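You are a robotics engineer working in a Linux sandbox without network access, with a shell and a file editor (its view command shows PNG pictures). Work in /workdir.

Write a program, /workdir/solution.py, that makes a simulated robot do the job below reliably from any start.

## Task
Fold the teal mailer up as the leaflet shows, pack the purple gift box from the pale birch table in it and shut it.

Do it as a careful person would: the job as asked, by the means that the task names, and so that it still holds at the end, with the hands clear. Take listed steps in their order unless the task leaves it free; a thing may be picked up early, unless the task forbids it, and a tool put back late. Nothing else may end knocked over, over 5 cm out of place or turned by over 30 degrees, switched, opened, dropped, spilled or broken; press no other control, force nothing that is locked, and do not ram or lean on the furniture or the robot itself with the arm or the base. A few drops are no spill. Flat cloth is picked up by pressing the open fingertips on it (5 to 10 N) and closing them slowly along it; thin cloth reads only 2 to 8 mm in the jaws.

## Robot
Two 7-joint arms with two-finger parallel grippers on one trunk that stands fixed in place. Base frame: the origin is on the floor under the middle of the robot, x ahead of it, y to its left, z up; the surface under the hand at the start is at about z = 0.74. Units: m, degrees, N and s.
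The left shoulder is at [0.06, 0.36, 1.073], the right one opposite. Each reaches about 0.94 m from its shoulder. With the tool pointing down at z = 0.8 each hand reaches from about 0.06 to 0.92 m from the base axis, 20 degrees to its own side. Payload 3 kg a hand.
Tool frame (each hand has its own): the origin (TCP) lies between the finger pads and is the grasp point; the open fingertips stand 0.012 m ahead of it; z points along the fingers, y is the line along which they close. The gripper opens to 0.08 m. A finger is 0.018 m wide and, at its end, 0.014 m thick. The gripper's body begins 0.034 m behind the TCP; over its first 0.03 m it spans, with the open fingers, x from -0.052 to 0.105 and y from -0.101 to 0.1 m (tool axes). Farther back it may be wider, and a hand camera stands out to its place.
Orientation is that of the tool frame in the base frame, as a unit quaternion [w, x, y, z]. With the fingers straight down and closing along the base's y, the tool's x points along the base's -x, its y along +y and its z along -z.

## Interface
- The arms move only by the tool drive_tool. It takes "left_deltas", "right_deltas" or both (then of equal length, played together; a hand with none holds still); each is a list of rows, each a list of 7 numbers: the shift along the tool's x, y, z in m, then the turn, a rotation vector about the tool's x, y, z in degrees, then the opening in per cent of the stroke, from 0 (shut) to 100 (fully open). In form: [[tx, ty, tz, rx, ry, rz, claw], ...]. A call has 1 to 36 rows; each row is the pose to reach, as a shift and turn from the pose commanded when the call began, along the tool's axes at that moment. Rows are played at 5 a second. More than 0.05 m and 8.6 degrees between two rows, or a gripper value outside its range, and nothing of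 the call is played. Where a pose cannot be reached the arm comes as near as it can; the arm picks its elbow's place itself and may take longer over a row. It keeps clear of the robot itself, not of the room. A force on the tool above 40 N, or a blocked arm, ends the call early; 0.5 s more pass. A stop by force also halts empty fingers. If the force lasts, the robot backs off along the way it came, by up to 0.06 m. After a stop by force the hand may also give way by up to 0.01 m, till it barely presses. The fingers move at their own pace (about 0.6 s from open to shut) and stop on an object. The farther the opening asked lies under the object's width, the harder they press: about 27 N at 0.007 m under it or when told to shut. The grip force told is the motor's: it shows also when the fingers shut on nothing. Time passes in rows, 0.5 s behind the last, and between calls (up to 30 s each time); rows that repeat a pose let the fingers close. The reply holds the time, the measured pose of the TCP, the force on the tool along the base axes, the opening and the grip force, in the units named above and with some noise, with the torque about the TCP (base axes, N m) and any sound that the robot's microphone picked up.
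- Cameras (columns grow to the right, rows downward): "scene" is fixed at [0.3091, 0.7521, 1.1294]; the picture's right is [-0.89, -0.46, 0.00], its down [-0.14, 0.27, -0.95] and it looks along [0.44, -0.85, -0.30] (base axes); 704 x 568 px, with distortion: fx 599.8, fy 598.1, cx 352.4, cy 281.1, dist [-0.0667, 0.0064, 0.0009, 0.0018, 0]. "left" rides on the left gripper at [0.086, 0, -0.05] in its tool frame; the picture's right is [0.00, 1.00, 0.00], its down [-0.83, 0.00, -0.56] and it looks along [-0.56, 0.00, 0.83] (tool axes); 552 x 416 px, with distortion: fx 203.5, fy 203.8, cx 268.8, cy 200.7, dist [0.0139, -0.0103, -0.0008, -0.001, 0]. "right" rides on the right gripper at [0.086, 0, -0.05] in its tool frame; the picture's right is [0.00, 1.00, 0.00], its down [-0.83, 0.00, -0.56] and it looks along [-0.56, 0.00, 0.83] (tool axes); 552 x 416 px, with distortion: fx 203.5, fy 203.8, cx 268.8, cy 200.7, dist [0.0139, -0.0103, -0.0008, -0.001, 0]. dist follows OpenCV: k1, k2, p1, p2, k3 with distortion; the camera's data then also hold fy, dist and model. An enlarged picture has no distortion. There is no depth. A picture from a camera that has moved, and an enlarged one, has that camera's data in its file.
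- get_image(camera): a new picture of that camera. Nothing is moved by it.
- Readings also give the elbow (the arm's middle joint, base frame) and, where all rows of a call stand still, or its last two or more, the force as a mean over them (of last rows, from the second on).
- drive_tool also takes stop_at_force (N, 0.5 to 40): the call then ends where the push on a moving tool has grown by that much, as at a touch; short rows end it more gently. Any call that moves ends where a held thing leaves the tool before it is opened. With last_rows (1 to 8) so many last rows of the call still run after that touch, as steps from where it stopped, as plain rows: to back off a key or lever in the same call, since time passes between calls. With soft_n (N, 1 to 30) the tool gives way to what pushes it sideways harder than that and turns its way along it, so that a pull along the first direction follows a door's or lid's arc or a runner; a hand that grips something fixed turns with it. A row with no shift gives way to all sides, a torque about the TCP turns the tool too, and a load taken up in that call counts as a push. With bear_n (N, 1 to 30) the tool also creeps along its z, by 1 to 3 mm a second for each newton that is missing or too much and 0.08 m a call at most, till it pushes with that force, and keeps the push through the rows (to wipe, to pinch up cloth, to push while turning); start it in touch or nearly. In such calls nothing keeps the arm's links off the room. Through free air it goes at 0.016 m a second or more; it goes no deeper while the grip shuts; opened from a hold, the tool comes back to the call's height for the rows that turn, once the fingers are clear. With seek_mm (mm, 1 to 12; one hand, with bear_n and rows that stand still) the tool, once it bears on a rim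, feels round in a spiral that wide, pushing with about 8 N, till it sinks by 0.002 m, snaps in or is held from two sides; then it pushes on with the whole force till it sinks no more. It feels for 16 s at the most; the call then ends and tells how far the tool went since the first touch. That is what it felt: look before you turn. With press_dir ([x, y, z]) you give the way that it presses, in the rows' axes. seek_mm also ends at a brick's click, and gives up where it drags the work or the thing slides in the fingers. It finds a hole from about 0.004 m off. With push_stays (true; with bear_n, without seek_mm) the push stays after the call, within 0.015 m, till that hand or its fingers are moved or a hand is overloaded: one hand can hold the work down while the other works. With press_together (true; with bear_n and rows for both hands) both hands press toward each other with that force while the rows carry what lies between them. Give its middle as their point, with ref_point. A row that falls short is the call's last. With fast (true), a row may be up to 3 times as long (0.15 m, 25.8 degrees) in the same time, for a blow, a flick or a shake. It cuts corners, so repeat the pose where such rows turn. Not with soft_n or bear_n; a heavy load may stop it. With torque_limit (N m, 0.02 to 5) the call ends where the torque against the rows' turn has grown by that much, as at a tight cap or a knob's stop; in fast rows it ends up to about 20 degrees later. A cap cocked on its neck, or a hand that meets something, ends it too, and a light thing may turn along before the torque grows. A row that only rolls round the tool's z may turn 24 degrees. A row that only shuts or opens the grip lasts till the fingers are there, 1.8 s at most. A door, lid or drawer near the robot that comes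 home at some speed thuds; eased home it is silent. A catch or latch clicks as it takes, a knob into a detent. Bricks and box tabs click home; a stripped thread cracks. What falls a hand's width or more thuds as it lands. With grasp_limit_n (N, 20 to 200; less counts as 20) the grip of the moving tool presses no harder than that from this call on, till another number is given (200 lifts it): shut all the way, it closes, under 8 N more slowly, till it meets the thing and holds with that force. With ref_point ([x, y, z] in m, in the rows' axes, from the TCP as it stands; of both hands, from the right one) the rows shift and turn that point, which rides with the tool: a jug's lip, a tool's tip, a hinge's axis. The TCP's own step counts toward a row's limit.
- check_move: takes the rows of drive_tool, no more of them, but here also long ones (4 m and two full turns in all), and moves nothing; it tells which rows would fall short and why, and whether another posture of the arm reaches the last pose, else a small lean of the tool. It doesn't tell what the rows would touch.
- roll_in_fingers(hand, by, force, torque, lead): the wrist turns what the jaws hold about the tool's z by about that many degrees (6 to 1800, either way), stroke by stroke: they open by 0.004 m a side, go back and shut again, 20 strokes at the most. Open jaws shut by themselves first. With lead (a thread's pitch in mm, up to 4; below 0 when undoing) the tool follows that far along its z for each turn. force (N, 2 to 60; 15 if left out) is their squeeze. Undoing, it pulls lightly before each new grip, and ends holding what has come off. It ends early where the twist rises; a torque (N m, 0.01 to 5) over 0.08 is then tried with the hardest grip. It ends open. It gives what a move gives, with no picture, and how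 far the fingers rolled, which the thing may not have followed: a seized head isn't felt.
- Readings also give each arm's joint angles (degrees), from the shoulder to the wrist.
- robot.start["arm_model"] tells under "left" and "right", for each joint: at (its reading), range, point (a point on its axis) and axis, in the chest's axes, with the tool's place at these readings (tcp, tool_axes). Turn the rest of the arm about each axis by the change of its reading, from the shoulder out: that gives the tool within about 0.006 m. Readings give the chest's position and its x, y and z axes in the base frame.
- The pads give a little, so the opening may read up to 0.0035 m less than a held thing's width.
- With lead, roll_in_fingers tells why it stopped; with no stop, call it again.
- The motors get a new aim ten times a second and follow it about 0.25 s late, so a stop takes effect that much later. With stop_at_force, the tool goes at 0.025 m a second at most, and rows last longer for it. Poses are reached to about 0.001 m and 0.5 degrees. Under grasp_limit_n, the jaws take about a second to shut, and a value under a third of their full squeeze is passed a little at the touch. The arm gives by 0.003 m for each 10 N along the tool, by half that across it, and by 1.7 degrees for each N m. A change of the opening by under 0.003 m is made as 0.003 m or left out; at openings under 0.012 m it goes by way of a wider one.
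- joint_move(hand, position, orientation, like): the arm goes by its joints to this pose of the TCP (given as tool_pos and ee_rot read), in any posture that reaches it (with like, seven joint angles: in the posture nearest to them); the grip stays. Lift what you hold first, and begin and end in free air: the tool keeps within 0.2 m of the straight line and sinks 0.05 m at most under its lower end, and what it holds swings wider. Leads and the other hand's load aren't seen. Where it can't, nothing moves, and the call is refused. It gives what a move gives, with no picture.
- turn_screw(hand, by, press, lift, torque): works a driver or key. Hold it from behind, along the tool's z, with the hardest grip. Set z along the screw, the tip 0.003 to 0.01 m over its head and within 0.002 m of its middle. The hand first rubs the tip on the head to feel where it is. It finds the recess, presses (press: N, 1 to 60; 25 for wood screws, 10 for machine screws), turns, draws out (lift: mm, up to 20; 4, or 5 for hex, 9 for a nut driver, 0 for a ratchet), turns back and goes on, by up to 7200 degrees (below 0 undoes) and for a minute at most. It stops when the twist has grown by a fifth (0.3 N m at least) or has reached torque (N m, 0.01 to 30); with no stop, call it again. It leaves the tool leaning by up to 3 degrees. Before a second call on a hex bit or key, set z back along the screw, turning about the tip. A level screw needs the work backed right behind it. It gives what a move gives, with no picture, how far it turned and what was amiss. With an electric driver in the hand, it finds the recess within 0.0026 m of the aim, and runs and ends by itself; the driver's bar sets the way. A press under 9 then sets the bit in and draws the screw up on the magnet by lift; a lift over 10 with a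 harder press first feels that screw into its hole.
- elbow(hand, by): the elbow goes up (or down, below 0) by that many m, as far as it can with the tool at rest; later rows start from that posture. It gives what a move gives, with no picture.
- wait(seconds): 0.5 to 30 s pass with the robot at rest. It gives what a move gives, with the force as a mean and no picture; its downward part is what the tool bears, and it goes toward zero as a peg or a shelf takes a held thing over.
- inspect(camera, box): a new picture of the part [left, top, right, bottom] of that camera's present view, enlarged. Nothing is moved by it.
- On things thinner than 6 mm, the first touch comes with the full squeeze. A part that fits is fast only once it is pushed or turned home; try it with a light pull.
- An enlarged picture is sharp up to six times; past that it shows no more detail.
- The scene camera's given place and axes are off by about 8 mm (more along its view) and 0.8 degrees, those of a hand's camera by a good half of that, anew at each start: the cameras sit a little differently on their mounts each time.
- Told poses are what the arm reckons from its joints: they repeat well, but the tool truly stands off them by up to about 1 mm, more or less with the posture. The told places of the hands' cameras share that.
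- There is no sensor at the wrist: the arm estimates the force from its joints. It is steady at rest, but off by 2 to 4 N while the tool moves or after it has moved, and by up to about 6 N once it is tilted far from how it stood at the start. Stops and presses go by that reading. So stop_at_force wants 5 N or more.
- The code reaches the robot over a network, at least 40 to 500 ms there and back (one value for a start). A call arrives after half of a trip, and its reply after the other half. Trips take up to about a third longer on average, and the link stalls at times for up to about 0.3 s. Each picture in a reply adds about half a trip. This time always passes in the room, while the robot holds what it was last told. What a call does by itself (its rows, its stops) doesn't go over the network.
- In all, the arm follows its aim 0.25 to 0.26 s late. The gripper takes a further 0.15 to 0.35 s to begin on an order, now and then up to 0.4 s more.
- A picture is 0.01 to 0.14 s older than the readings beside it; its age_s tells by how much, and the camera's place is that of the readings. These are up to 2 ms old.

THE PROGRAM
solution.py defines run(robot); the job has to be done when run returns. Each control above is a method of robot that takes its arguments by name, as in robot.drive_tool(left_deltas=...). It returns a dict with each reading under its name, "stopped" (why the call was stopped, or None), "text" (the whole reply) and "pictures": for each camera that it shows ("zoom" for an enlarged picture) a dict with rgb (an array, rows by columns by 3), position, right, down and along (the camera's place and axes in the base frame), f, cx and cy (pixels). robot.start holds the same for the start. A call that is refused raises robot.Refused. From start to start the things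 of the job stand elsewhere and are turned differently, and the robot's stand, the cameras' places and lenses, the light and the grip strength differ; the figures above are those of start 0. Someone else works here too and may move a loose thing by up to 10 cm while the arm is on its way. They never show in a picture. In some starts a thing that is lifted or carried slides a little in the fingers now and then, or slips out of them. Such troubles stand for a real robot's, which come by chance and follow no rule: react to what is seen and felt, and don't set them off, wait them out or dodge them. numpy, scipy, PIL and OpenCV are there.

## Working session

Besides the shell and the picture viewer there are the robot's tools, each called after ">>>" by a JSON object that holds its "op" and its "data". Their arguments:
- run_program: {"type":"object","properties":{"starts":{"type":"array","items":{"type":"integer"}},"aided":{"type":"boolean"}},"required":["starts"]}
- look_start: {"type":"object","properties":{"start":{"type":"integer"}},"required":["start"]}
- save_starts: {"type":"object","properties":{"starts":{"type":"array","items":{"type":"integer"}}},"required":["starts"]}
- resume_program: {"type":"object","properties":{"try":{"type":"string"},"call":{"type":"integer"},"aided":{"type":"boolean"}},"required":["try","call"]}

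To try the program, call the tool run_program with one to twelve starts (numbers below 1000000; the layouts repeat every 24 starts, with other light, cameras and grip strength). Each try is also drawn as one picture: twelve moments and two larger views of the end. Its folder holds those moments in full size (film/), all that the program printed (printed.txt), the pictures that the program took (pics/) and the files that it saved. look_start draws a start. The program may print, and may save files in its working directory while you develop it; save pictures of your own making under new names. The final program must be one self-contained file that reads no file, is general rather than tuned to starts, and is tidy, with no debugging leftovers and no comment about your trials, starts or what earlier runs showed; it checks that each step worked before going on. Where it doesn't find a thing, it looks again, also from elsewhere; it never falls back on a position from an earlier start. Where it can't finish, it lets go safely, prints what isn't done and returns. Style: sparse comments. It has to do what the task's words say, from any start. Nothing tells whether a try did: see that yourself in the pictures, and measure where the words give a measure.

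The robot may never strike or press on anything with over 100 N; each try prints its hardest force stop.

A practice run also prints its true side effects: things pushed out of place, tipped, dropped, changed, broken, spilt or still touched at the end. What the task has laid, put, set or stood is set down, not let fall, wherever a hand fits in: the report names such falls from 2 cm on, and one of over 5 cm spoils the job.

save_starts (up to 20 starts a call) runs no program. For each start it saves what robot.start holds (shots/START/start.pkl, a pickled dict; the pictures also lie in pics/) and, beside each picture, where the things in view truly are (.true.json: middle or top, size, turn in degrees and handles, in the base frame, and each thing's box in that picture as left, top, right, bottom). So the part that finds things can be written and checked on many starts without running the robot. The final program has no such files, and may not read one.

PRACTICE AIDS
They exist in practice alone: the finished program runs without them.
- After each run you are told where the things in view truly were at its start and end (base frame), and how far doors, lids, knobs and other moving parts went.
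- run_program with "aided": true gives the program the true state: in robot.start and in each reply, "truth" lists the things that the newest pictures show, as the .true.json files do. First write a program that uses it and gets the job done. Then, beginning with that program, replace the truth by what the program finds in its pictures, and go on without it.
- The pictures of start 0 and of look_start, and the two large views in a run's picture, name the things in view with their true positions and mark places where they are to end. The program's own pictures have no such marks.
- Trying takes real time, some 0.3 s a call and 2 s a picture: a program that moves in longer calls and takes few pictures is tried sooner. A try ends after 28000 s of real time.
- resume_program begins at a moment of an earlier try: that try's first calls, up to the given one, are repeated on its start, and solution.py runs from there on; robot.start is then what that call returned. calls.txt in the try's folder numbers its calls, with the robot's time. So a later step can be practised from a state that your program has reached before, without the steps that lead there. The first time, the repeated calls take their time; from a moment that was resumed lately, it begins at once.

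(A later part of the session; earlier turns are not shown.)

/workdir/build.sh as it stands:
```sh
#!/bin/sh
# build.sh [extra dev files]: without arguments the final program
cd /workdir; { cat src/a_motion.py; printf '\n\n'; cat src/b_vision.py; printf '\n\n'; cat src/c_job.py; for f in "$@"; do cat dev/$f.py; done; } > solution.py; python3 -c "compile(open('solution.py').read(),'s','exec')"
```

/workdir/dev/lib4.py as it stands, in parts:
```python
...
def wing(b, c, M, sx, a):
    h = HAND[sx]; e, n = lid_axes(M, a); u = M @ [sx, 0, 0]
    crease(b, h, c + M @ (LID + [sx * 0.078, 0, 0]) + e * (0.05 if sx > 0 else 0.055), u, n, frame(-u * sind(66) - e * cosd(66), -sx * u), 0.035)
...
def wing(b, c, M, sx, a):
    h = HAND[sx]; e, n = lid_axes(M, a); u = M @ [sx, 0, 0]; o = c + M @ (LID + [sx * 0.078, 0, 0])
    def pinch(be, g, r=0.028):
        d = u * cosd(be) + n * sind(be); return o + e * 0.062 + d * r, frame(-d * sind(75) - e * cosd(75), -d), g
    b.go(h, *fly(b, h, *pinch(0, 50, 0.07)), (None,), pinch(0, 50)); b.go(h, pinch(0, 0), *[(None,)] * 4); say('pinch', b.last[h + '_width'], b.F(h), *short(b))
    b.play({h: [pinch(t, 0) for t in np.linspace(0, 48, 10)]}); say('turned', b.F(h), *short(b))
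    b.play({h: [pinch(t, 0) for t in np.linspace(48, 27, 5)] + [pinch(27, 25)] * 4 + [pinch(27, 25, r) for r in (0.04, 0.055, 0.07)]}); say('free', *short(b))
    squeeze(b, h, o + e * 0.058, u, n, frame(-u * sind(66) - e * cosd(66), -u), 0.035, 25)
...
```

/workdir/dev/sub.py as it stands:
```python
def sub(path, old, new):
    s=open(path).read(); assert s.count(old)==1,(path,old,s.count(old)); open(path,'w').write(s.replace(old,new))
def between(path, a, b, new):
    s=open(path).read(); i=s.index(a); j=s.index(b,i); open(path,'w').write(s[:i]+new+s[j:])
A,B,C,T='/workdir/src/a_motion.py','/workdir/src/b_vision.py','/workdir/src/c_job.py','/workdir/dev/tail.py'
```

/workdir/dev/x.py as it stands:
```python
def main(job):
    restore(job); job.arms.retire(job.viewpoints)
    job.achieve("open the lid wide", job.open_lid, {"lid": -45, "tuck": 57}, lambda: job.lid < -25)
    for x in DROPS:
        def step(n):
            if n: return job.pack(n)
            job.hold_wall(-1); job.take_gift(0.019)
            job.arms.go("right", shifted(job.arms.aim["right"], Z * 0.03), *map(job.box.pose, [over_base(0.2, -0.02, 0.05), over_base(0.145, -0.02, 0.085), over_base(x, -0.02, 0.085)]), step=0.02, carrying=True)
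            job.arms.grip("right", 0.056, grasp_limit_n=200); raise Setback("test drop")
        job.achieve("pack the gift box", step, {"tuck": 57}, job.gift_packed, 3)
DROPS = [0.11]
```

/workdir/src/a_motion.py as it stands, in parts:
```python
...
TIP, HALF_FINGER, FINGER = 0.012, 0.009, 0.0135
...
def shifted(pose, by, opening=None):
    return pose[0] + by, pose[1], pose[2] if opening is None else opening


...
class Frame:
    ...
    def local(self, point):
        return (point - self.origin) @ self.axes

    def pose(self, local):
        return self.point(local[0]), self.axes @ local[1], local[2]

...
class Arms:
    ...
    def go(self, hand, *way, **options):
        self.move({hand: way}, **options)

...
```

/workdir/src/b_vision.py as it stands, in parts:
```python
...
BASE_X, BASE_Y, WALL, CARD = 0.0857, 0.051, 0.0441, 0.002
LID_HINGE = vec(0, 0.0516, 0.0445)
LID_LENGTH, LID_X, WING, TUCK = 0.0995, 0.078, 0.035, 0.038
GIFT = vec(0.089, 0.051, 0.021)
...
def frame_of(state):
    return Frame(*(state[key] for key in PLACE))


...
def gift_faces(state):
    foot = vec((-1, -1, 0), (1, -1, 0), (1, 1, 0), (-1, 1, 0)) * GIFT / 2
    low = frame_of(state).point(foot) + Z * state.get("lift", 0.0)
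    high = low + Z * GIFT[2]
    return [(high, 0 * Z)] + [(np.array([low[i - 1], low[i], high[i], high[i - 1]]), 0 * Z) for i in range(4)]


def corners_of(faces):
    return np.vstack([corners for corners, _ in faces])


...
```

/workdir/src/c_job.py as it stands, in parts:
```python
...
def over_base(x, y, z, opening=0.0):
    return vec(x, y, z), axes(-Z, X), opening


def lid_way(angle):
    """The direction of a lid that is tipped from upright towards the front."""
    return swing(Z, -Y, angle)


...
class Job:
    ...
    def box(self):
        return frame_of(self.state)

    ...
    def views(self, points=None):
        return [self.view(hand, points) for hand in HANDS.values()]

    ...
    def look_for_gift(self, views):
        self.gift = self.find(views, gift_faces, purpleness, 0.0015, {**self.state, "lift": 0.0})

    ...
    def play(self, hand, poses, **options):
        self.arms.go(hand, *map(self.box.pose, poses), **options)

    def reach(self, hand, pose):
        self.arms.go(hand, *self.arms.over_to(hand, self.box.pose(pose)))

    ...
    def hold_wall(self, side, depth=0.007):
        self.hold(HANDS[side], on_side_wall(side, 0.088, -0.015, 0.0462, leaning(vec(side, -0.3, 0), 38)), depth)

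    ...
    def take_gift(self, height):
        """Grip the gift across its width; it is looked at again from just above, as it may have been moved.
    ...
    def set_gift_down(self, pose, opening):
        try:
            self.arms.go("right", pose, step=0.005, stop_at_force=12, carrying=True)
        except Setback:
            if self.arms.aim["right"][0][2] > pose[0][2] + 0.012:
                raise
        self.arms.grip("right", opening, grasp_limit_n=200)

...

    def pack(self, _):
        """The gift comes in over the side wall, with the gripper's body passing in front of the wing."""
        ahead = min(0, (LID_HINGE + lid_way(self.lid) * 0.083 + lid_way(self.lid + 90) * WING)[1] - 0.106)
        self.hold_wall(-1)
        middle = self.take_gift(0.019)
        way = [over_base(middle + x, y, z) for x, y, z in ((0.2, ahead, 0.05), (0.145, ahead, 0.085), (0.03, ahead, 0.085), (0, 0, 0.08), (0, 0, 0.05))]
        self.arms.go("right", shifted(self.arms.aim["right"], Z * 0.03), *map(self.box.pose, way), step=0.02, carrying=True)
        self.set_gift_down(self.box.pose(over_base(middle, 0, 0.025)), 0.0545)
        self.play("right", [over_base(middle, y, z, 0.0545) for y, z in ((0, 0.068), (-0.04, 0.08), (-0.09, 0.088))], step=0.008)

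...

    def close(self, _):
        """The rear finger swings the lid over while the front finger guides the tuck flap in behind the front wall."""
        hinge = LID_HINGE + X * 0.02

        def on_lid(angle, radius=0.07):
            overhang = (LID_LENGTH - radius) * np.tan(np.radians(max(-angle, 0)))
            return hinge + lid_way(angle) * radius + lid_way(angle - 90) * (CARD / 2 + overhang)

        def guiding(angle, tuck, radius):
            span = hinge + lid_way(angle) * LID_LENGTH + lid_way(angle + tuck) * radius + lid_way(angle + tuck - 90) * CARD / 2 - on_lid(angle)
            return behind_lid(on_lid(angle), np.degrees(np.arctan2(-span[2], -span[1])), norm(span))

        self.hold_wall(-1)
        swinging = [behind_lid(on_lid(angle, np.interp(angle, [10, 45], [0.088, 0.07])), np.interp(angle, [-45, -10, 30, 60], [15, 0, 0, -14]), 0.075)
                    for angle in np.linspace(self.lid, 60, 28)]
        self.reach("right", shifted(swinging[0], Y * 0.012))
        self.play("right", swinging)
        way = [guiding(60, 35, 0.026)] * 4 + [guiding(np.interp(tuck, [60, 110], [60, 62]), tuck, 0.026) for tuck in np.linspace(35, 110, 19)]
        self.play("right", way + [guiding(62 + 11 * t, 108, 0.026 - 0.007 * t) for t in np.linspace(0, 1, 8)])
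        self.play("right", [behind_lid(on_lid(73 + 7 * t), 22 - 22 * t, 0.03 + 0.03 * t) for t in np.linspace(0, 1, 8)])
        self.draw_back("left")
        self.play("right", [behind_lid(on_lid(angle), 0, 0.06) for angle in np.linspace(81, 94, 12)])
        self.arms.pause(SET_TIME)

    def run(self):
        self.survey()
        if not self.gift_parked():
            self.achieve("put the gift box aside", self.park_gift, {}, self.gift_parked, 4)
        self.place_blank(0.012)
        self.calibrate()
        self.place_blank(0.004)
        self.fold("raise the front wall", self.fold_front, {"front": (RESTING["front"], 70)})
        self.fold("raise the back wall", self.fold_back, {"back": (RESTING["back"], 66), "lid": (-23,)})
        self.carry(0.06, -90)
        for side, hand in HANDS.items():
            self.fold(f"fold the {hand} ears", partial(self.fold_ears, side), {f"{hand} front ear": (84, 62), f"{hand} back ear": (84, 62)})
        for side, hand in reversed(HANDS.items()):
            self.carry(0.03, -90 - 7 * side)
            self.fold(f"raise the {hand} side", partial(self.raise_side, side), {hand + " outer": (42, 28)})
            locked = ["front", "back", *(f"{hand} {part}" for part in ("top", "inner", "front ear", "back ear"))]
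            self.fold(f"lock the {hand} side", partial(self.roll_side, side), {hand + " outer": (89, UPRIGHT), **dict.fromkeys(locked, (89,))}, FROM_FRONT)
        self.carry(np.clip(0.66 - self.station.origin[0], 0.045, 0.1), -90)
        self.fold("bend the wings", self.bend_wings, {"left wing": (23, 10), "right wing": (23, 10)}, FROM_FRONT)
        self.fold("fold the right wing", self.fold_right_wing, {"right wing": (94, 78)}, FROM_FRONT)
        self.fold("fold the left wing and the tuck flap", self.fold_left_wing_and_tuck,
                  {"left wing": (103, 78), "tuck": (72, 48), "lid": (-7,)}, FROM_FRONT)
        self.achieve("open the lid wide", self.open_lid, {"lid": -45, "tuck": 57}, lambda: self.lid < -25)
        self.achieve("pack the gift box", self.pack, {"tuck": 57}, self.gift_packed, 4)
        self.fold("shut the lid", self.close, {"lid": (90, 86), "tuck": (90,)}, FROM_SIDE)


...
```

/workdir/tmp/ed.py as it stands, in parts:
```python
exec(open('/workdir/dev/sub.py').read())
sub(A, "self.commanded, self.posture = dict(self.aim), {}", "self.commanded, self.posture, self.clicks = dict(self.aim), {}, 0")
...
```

```bash
cd /workdir && sed -n '/== pack/,$p' runs/079_start22/log.txt | sed -e 's/q=\[[^]]*\]//g' | cut -c1-190 | grep -v "1.0[34]"
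```

```text
== pack the gift box (call 14, t=769.4) STATE {'front': 89.0, 'back': 89.0, 'lid': -46.37089, 'tuck': 56.98831, 'left front ear': 89.0, 'left back ear': 89.0, 'left wing': 102.62455, 'left o
#15 t=776.0 drive n=14 l p=[0.6028 0.0811 0.8006] F=[-1.9, -2.1, 0.6] w=0.0 g=26.6  
#16 t=778.0 drive n=6 l p=[0.6029 0.081  0.7965] F=[-3.1, -2.1, 18.2] w=0.0 g=27.5  
#17 t=781.6 drive n=14 r p=[ 0.6496 -0.3703  0.8052] F=[-0.2, -2.4, 1.3] w=0.07 g=0.1  
   gift obs02 [  0.6505  -0.3658 270.1097] true {'x': 0.651, 'y': -0.367, 'yaw': -90.0, 'lift': -0.0004999999999999449}
#19 t=785.0 drive n=6 r p=[ 0.6501 -0.3661  0.7591] F=[-0.5, 0.4, -1.3] w=0.07 g=0.0  
#20 t=788.1 drive n=6 r p=[ 0.6505 -0.3659  0.7591] F=[-1.5, -0.8, 0.5] w=0.05 g=17.7  
#21 t=792.2 drive n=16 r p=[ 0.6218 -0.1224  0.8251] F=[-0.3, -1.4, -1.6] w=0.05 g=18.1  
#22 t=794.5 drive n=6 r p=[ 0.6214 -0.1224  0.8253] F=[-1.0, -1.3, -0.9] w=0.056 g=0.1  
#23 t=796.9 drive n=6 r p=[ 0.6217 -0.1224  0.8251] F=[-1.1, -1.2, -1.3] w=0.068 g=0.0  
#24 t=798.7 drive n=5 r p=[ 0.6216 -0.1226  0.8747] F=[-1.5, -1.6, 0.5] w=0.068 g=0.1  
#25 t=800.5 drive n=5 l p=[0.5908 0.1095 0.8276] F=[-1.5, -2.4, 0.7] w=0.0 g=26.8  
   look obs03 0.95 true=(0.63,-0.003,-81.0) err=(2.1,-0.1,0.3) fro=90/89 bac=89/89 lid=-46/-45 tuc=58/58 lbe=89/89 lw=103/103 lo=89/88 lt=89/89 li=90/89 rfe=89/89 rbe=89/89 rw=95/95 ro=89/90
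   gift obs04 [  0.6221  -0.1409 276.4319] true {'x': 0.622, 'y': -0.139, 'yaw': -80.0, 'lift': -0.0004999999999999449}
#33 t=811.2 drive n=14 l p=[0.5996 0.0877 0.8006] F=[-2.2, -2.2, 1.8] w=0.0 g=29.1  
#34 t=813.2 drive n=6 l p=[0.5998 0.0872 0.7969] F=[-1.9, -1.1, 18.4] w=0.0 g=29.1  
#35 t=816.9 drive n=15 r p=[ 0.622  -0.1413  0.8049] F=[-1.0, -0.2, -2.6] w=0.07 g=0.0  
   gift obs05 [  0.6219  -0.1381 279.269 ] true {'x': 0.622, 'y': -0.139, 'yaw': -80.0, 'lift': -0.0004999999999999449}
#37 t=820.3 drive n=6 r p=[ 0.6214 -0.1379  0.7594] F=[0.1, -1.8, 0.7] w=0.07 g=0.1  
#38 t=823.3 drive n=6 r p=[ 0.6214 -0.1382  0.7593] F=[-0.7, -2.1, 1.4] w=0.05 g=17.4  
#39 t=828.1 drive n=20 r p=[ 0.6317 -0.0034  0.7899] F=[-1.1, -2.1, -1.5] w=0.05 g=17.6  
#40 t=829.9 drive n=5 r p=[ 0.6322 -0.0032  0.7654] F=[-0.3, -1.6, -0.4] w=0.05 g=17.9  
#41 t=832.4 drive n=6 r p=[ 0.6318 -0.0032  0.7651] F=[-0.2, -2.0, -0.7] w=0.0538 g=0.1  
#42 t=837.0 drive n=19 r p=[ 0.5434 -0.0183  0.8283] F=[-0.5, -1.0, -1.9] w=0.054 g=0.1  
   look obs06 0.94 true=(0.631,-0.003,-81.0) err=(1.4,-0.1,0.5) lid=-48/-46 tuc=58/57 lfe=89/89 lbe=89/89 lw=103/103 lo=89/88 lt=89/89 li=90/89 rfe=89/89 rbe=89/89 rw=95/95 ro=89/90 rt=88/89
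   gift obs07 [ 0.6325 -0.0035 99.9398] true {'x': 0.632, 'y': -0.005, 'yaw': -80.0, 'lift': 0.0015000000000000568}
```

```bash
cd /workdir && sed -i 's/^DROPS = .*/DROPS = [0.065]/' dev/x.py && ./build.sh tail res x
```

```text
(no output)
```

>>> {"op": "resume_program", "data": {"try": "076_start22", "call": 275, "aided": true}}

```text
start 22: the program ran to its end; ended at 861 s after 61 calls; force stops 0; side effects: none; picture: runs/080_start22/film.png
truly, at the start (base frame, m): teal mailer middle [0.719, 0.241, 0.741], turned -174.0 degrees; gift box middle [0.712, -0.061, 0.75], turned 170.0 degrees; teal mailer inside top [0.72, 0.237, 0.742], turned -174.0 degrees; gift box middle [0.79, -0.18, 0.75], turned 3.0 degrees; teal mailer right front ear middle [0.607, 0.301, 0.741], turned to -0.0 degrees (shut 90.0, open 0.0); teal mailer tuck flap middle [0.742, 0.028, 0.741], turned to -0.0 degrees (shut 90.0, open 0.0); teal mailer front wall middle [0.712, 0.313, 0.741], turned to 0.0 degrees (shut 90.0, open 0.0); teal mailer right outer wall middle [0.612, 0.229, 0.741], turned to -0.0 degrees (shut 90.0, open 0.0); teal mailer right wall top middle [0.588, 0.227, 0.741], turned to -0.0 degrees (shut 90.0, open 0.0); teal mailer right inner wall middle [0.564, 0.224, 0.741], turned to -0.0 degrees (shut 90.0, open 0.0); teal mailer right lid wing middle [0.642, 0.084, 0.741], turned to 0.0 degrees (shut 90.0, open 0.0); teal mailer lid middle [0.735, 0.097, 0.741], turned to -0.0 degrees (shut 90.0, open 0.0); teal mailer right back ear middle [0.622, 0.159, 0.741], turned to 0.0 degrees (shut 90.0, open 0.0); teal mailer left front ear middle [0.816, 0.323, 0.741], turned to -0.0 degrees (shut 90.0, open 0.0); teal mailer back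 wall middle [0.727, 0.168, 0.741], turned to -0.0 degrees (shut 90.0, open 0.0); gift box middle [0.79, 0.5, 0.75], turned 5.0 degrees
truly, at the end (base frame, m): teal mailer middle [0.657, -0.015, 0.741], turned -79.0 degrees; gift box middle [0.636, -0.034, 0.752], turned -79.0 degrees; teal mailer inside top [0.661, -0.014, 0.742], turned -79.0 degrees; teal mailer left lid wing middle [0.723, 0.073, 0.831], turned to 103.2 degrees (shut 90.0, open 0.0); teal mailer right lid wing middle [0.751, -0.075, 0.831], turned to 94.8 degrees (shut 90.0, open 0.0); teal mailer right wall top middle [0.673, -0.097, 0.785], turned to 87.9 degrees (shut 90.0, open 0.0); teal mailer left wall top middle [0.642, 0.067, 0.785], turned to 88.7 degrees (shut 90.0, open 0.0); teal mailer right front ear middle [0.644, -0.102, 0.762], turned to 89.4 degrees (shut 90.0, open 0.0); teal mailer right outer wall middle [0.673, -0.099, 0.763], turned to 89.4 degrees (shut 90.0, open 0.0); teal mailer right inner wall middle [0.672, -0.094, 0.764], turned to 91.2 degrees (shut 90.0, open 0.0); teal mailer left outer wall middle [0.641, 0.07, 0.763], turned to 89.4 degrees (shut 90.0, open 0.0); teal mailer left inner wall middle [0.642, 0.065, 0.764], turned to 90.3 degrees (shut 90.0, open 0.0); teal mailer tuck flap middle [0.778, 0.008, 0.87], turned to 58.2 degrees (shut 90.0, open 0.0); gift box middle [0.79, -0.18, 0.75], turned 3.0 degrees; teal mailer lid middle [0.745, 0.002, 0.818], turned to -47.6 degrees (shut 90.0, open 0.0); teal mailer front wall middle [0.607, -0.024, 0.763], turned to 89.5 degrees (shut 90.0, open 0.0)
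truly, parts that move: teal mailer right front ear turns from 90 (shut) to 0 (open) degrees: -0 at the start, -0 to 89.4 on the way, 89.4 at the end; teal mailer tuck flap turns from 90 (shut) to 0 (open) degrees: -0 at the start, -0 to 72.7 on the way, 58.2 at the end; teal mailer front wall turns from 90 (shut) to 0 (open) degrees: 0 at the start, 0 to 90.2 on the way, 89.5 at the end; teal mailer right outer wall turns from 90 (shut) to 0 (open) degrees: -0 at the start, -0 to 89.4 on the way, 89.4 at the end; teal mailer right wall top turns from 90 (shut) to 0 (open) degrees: -0 at the start, -0 to 87.9 on the way, 87.9 at the end; teal mailer right inner wall turns from 90 (shut) to 0 (open) degrees: -0 at the start, -0 to 91.2 on the way, 91.2 at the end; teal mailer right lid wing turns from 90 (shut) to 0 (open) degrees: 0 at the start, 0 to 137.1 on the way, 94.8 at the end; teal mailer lid turns from 90 (shut) to 0 (open) degrees: -0 at the start, -80.1 to -0 on the way, -47.6 at the end
Setback while trying to pack the gift box: test drop
Done 58 857.2
```

```bash
cd /workdir && sed -n '/== pack/,$p' runs/080_start22/log.txt | sed -e 's/q=\[[^]]*\]//g' | cut -c1-190 | grep -v "1.0[34]" | tail -n +9
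```

```text
#22 t=794.7 drive n=6 r p=[ 0.6168 -0.078   0.8252] F=[-0.4, -1.7, -0.8] w=0.056 g=0.1  
#23 t=797.1 drive n=6 r p=[ 0.6167 -0.0781  0.8254] F=[-0.1, -1.1, -0.9] w=0.068 g=0.0  
#24 t=798.9 drive n=5 r p=[ 0.6166 -0.0783  0.8748] F=[-0.9, -1.9, -0.9] w=0.068 g=0.1  
#25 t=800.7 drive n=5 l p=[0.5908 0.1095 0.8277] F=[-1.7, -1.9, 0.6] w=0.0 g=27.0  
   look obs03 0.94 true=(0.629,-0.011,-84.0) err=(1.4,-0.1,0.3) fro=90/89 bac=89/89 lid=-47/-46 tuc=58/57 lbe=89/89 lw=103/103 lo=89/88 lt=89/89 li=90/89 rfe=89/89 rbe=89/89 rw=95/95 ro=89/9
   gift obs04 [  0.6181  -0.0667 281.0852] true {'x': 0.614, 'y': -0.055, 'yaw': -84.0, 'lift': 0.023500000000000076}
#33 t=811.3 drive n=14 l p=[0.6032 0.0813 0.8007] F=[-1.5, -1.4, 1.3] w=0.0 g=28.3  
#34 t=813.3 drive n=6 l p=[0.6032 0.0808 0.7964] F=[-2.2, -1.9, 18.7] w=0.0 g=28.1  
#35 t=817.1 drive n=15 r p=[ 0.6181 -0.0667  0.8044] F=[0.6, -0.1, -2.4] w=0.07 g=0.0  
   gift obs05 [  0.6057  -0.0401 177.9005] true {'x': 0.614, 'y': -0.055, 'yaw': -84.0, 'lift': 0.023500000000000076}
#37 t=821.3 drive n=14 r p=[ 0.6056 -0.0402  0.8052] F=[-1.0, -1.2, -2.0] w=0.07 g=0.1  
   gift obs06 [ 0.5879 -0.0657 80.2845] true {'x': 0.575, 'y': -0.044, 'yaw': -101.0, 'lift': 0.022500000000000075}
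#39 t=825.1 drive n=12 r p=[ 0.5882 -0.0656  0.8055] F=[-0.2, -0.4, -0.2] w=0.07 g=0.1  
   gift obs07 [  0.5798  -0.0211 260.7945] true {'x': 0.575, 'y': -0.048, 'yaw': -100.0, 'lift': 0.0015000000000000568}
#41 t=827.1 drive n=3 r p=[ 0.5794 -0.021   0.8053] F=[-1.8, -0.6, -0.4] w=0.07 g=0.0  
   gift obs08 [  0.5754  -0.0473 260.2794] true {'x': 0.575, 'y': -0.048, 'yaw': -100.0, 'lift': 0.0015000000000000568}
#43 t=829.0 drive n=2 r p=[ 0.5756 -0.0475  0.8047] F=[-2.3, -1.5, -0.6] w=0.07 g=0.1  
   gift obs09 [  0.5755  -0.0453 260.1338] true {'x': 0.575, 'y': -0.048, 'yaw': -100.0, 'lift': 0.0015000000000000568}
#45 t=832.4 drive n=6 r p=[ 0.5751 -0.0453  0.7595] F=[0.3, -0.5, 0.5] w=0.07 g=0.0  
#46 t=839.2 drive n=6 r p=[ 0.5749 -0.0452  0.759 ] F=[-0.8, -1.6, -2.5] w=0.052 g=17.8  
#47 t=845.0 drive n=25 r p=[ 0.6347 -0.0208  0.7892] F=[1.5, -24.4, 0.8] w=0.0527 g=19.4  
#48 t=846.8 drive n=5 r p=[ 0.6338 -0.0188  0.7649] F=[3.7, -19.6, 1.2] w=0.0527 g=19.9  
#49 t=849.2 drive n=6 r p=[ 0.6308 -0.011   0.765 ] F=[-0.2, 0.3, 1.4] w=0.0547 g=0.3  
#50 t=853.9 drive n=19 r p=[ 0.541  -0.0214  0.8276] F=[-2.0, -1.3, -2.7] w=0.0547 g=0.0  
   look obs10 0.93 true=(0.657,-0.015,-79.0) err=(1.8,-0.3,-0.3) tuc=58/57 lfe=89/89 lbe=89/89 lw=103/103 lo=89/88 lt=89/89 li=90/89 rfe=89/89 rbe=89/89 rw=95/95 ro=89/90 rt=88/89 ri=91/89
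   gift obs11 [  0.6387  -0.043  101.3613] true {'x': 0.636, 'y': -0.034, 'yaw': -79.0, 'lift': 0.0015000000000000568}
```

```bash
cd /workdir && python3 - <<'EOF'
exec(open('/workdir/dev/sub.py').read())
between(C, '    def pack(self', '    def close(self', '''    def bring_gift(self):
        """The gift comes in over the side wall, with the gripper's body passing in front of the wing."""
        ahead = min(0, (LID_HINGE + lid_way(self.lid) * 0.083 + lid_way(self.lid + 90) * WING)[1] - 0.106)
        middle = self.take_gift(0.019)
        way = [over_base(middle + x, y, z) for x, y, z in ((0.2, ahead, 0.05), (0.145, ahead, 0.085), (0.03, ahead, 0.085), (0, 0, 0.08), (0, 0, 0.05))]
        self.arms.go("right", shifted(self.arms.aim["right"], Z * 0.03), *map(self.box.pose, way), step=0.02, carrying=True)
        self.set_gift_down(self.box.pose(over_base(middle, 0, 0.025)), 0.0545)

    def slide_gift(self, x, y):
        """Drag a gift that has slipped onto or into the mailer by its top: to the middle, or else clear of the wall."""
        start, end, foot = (np.clip(x, -0.04, 0.04), 0, CARD) if x < BASE_X else (0.125, 0.17, 0)
        top = foot + GIFT[2] + TIP - 0.002
        self.reach("right", over_base(start, y, 0.085))
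        with suppress(Setback):
            self.play("right", [over_base(start, y, top)], step=0.005, stop_at_force=5)
        self.play("right", [over_base(end, 0, top)], step=0.004, stop_at_force=20)

    def pack(self, _):
        self.hold_wall(-1)
        place = self.box.local(frame_of(self.gift or self.state).origin)[:2]
        if self.gift and (np.abs(place) < (0.14, 0.05)).all():
            self.slide_gift(*place)
        else:
            self.bring_gift()
        x, opening = self.box.local(self.arms.aim["right"][0])[0], self.arms.aim["right"][2]
        self.play("right", [over_base(x, y, z, opening) for y, z in ((0, 0.068), (-0.04, 0.08), (-0.09, 0.088))], step=0.008)

    def gift_packed(self):
        """Whether the gift lies in the mailer and leaves room for the wings and the tuck flap."""
        self.look_for_gift(self.views())
        return bool(self.gift) and (np.abs(self.box.local(corners_of(gift_faces(self.gift)))) < (0.072, 0.043, 1)).all()

''')
sub(C, 'self.gift_packed, 4)', 'self.gift_packed, 5)')
EOF
./build.sh tail res x
```

```text
(no output)
```

>>> {"op": "resume_program", "data": {"try": "076_start22", "call": 275, "aided": true}}

```text
start 22: the program ran to its end; ended at 865 s after 65 calls; force stops 0; side effects: gift box was let fall 2 cm into its place; picture: runs/081_start22/film.png
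truly, at the start (base frame, m): teal mailer middle [0.719, 0.241, 0.741], turned -174.0 degrees; gift box middle [0.712, -0.061, 0.75], turned 170.0 degrees; teal mailer inside top [0.72, 0.237, 0.742], turned -174.0 degrees; gift box middle [0.79, -0.18, 0.75], turned 3.0 degrees; teal mailer right front ear middle [0.607, 0.301, 0.741], turned to -0.0 degrees (shut 90.0, open 0.0); teal mailer tuck flap middle [0.742, 0.028, 0.741], turned to -0.0 degrees (shut 90.0, open 0.0); teal mailer front wall middle [0.712, 0.313, 0.741], turned to 0.0 degrees (shut 90.0, open 0.0); teal mailer right outer wall middle [0.612, 0.229, 0.741], turned to -0.0 degrees (shut 90.0, open 0.0); teal mailer right wall top middle [0.588, 0.227, 0.741], turned to -0.0 degrees (shut 90.0, open 0.0); teal mailer right inner wall middle [0.564, 0.224, 0.741], turned to -0.0 degrees (shut 90.0, open 0.0); teal mailer right lid wing middle [0.642, 0.084, 0.741], turned to 0.0 degrees (shut 90.0, open 0.0); teal mailer lid middle [0.735, 0.097, 0.741], turned to -0.0 degrees (shut 90.0, open 0.0); teal mailer right back ear middle [0.622, 0.159, 0.741], turned to 0.0 degrees (shut 90.0, open 0.0); teal mailer left front ear middle [0.816, 0.323, 0.741], turned to -0.0 degrees (shut 90.0, open 0.0); teal mailer back wall middle [0.727, 0.168, 0.741], turned to -0.0 degrees (shut 90.0, open 0.0); gift box middle [0.79, 0.5, 0.75], turned 5.0 degrees
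truly, at the end (base frame, m): teal mailer middle [0.63, -0.012, 0.741], turned -83.0 degrees; gift box middle [0.616, -0.067, 0.777], turned -83.0 degrees; teal mailer inside top [0.634, -0.011, 0.742], turned -83.0 degrees; teal mailer left lid wing middle [0.701, 0.071, 0.831], turned to 103.4 degrees (shut 90.0, open 0.0); teal mailer right lid wing middle [0.718, -0.078, 0.832], turned to 94.7 degrees (shut 90.0, open 0.0); teal mailer right wall top middle [0.639, -0.095, 0.785], turned to 88.0 degrees (shut 90.0, open 0.0); teal mailer left wall top middle [0.62, 0.071, 0.785], turned to 88.7 degrees (shut 90.0, open 0.0); teal mailer right outer wall middle [0.64, -0.097, 0.763], turned to 89.4 degrees (shut 90.0, open 0.0); teal mailer right front ear middle [0.61, -0.098, 0.761], turned to 89.4 degrees (shut 90.0, open 0.0); teal mailer right inner wall middle [0.639, -0.092, 0.764], turned to 91.0 degrees (shut 90.0, open 0.0); teal mailer tuck flap middle [0.751, 0.002, 0.87], turned to 58.1 degrees (shut 90.0, open 0.0); teal mailer left outer wall middle [0.62, 0.074, 0.763], turned to 89.4 degrees (shut 90.0, open 0.0); teal mailer left inner wall middle [0.62, 0.068, 0.764], turned to 90.3 degrees (shut 90.0, open 0.0); gift box middle [0.79, -0.18, 0.75], turned 3.0 degrees; teal mailer lid middle [0.718, -0.002, 0.818], turned to -47.4 degrees (shut 90.0, open 0.0); teal mailer front wall middle [0.579, -0.018, 0.763], turned to 90.0 degrees (shut 90.0, open 0.0)
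truly, parts that move: teal mailer right front ear turns from 90 (shut) to 0 (open) degrees: -0 at the start, -0 to 89.4 on the way, 89.4 at the end; teal mailer tuck flap turns from 90 (shut) to 0 (open) degrees: -0 at the start, -0 to 72.7 on the way, 58.1 at the end; teal mailer front wall turns from 90 (shut) to 0 (open) degrees: 0 at the start, 0 to 90 on the way, 90 at the end; teal mailer right outer wall turns from 90 (shut) to 0 (open) degrees: -0 at the start, -0 to 89.4 on the way, 89.4 at the end; teal mailer right wall top turns from 90 (shut) to 0 (open) degrees: -0 at the start, -0 to 88 on the way, 88 at the end; teal mailer right inner wall turns from 90 (shut) to 0 (open) degrees: -0 at the start, -0 to 91.2 on the way, 91 at the end; teal mailer right lid wing turns from 90 (shut) to 0 (open) degrees: 0 at the start, 0 to 94.9 on the way, 94.7 at the end; teal mailer lid turns from 90 (shut) to 0 (open) degrees: -0 at the start, -80 to -0 on the way, -47.4 at the end
Setback while trying to pack the gift box: test drop
Not finished: could not pack the gift box. 62
```

```bash
cd /workdir && sed -n '/== pack/,$p' runs/081_start22/log.txt | sed -e 's/q=\[[^]]*\]//g' | cut -c1-190 | grep -v "1.0[34]" | tail -n +12
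```

```text
#25 t=800.4 drive n=5 l p=[0.5906 0.11   0.8277] F=[-1.3, -1.6, 1.8] w=0.0 g=27.0  
   look obs03 0.94 true=(0.629,-0.01,-83.0) err=(1.3,-0.7,-0.6) fro=90/89 bac=89/89 lid=-47/-46 tuc=58/57 lbe=89/89 lw=103/103 lo=89/88 lt=89/89 li=90/89 rfe=89/89 rbe=89/89 rw=95/95 ro=89/9
   gift obs04 [  0.6214  -0.087  281.2975] true {'x': 0.616, 'y': -0.066, 'yaw': -83.0, 'lift': 0.02750000000000008}
#33 t=810.8 drive n=14 l p=[0.6025 0.0811 0.8004] F=[-1.8, -1.1, 1.6] w=0.0 g=29.6  
#34 t=812.8 drive n=6 l p=[0.6029 0.0806 0.7969] F=[-2.4, -2.6, 19.4] w=0.0 g=29.3  
#35 t=816.4 drive n=14 r p=[ 0.6169 -0.0524  0.8249] F=[-2.5, -1.0, 2.8] w=0.0 g=29.2  
#36 t=818.7 drive n=11 r p=[ 0.6169 -0.052   0.7991] F=[-2.1, 0.5, -0.2] w=0.0 g=29.8  stopped in row 7 (right hand): the force on the tool changed by as much as was asked; the commanded pos
#37 t=822.1 drive n=13 l p=[0.6028 0.081  0.7959] F=[-2.5, -1.5, 21.1] w=0.0 g=29.5  r p=[ 0.6307 -0.0117  0.7739] F=[0.3, -0.5, -0.3] w=0.0 g=29.4  
#38 t=826.5 drive n=18 r p=[ 0.5407 -0.0213  0.8283] F=[-0.8, -1.5, -0.1] w=0.0 g=29.5  
   look obs05 0.94 true=(0.629,-0.011,-83.0) err=(1.7,-0.6,-0.5) fro=90/89 lid=-47/-46 tuc=58/57 lbe=89/89 lw=103/103 lo=89/88 lt=89/89 li=90/89 rfe=89/89 rbe=89/89 rw=95/95 ro=89/90 rt=88/8
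   gift obs06 [  0.6218  -0.0786 276.2438] true {'x': 0.616, 'y': -0.067, 'yaw': -83.0, 'lift': 0.02750000000000008}
#48 t=839.7 drive n=14 l p=[0.6031 0.0807 0.8004] F=[-2.2, -0.8, 0.9] w=0.0 g=26.0  
#49 t=841.7 drive n=6 l p=[0.6031 0.0801 0.797 ] F=[-2.7, -1.6, 19.3] w=0.0 g=27.0  
#50 t=845.2 drive n=14 r p=[ 0.6191 -0.0532  0.8249] F=[-2.0, -1.1, -1.1] w=0.0 g=29.5  
#51 t=847.5 drive n=11 r p=[ 0.6188 -0.0528  0.7988] F=[-1.6, -1.7, -0.7] w=0.0 g=29.5  stopped in row 7 (right hand): the force on the tool changed by as much as was asked; the commanded po
#52 t=850.9 drive n=13 l p=[0.6033 0.0795 0.7966] F=[-1.6, -4.0, 20.5] w=0.0 g=27.3  r p=[ 0.63   -0.0117  0.7738] F=[-1.7, 0.0, -0.6] w=0.0 g=29.2  
#53 t=855.3 drive n=18 r p=[ 0.5415 -0.0225  0.8281] F=[-0.8, -1.7, -0.5] w=0.0 g=30.1  
   look obs07 0.94 true=(0.63,-0.012,-83.0) err=(0.7,-0.3,-0.4) fro=90/89 lid=-47/-46 tuc=58/57 lbe=89/89 lw=103/103 lo=89/88 lt=89/89 li=90/89 rfe=89/89 rbe=89/89 rw=95/95 ro=89/90 rt=88/89
   gift obs08 [ 0.6181 -0.0785 90.4825] true {'x': 0.616, 'y': -0.067, 'yaw': -83.0, 'lift': 0.02650000000000008}
```

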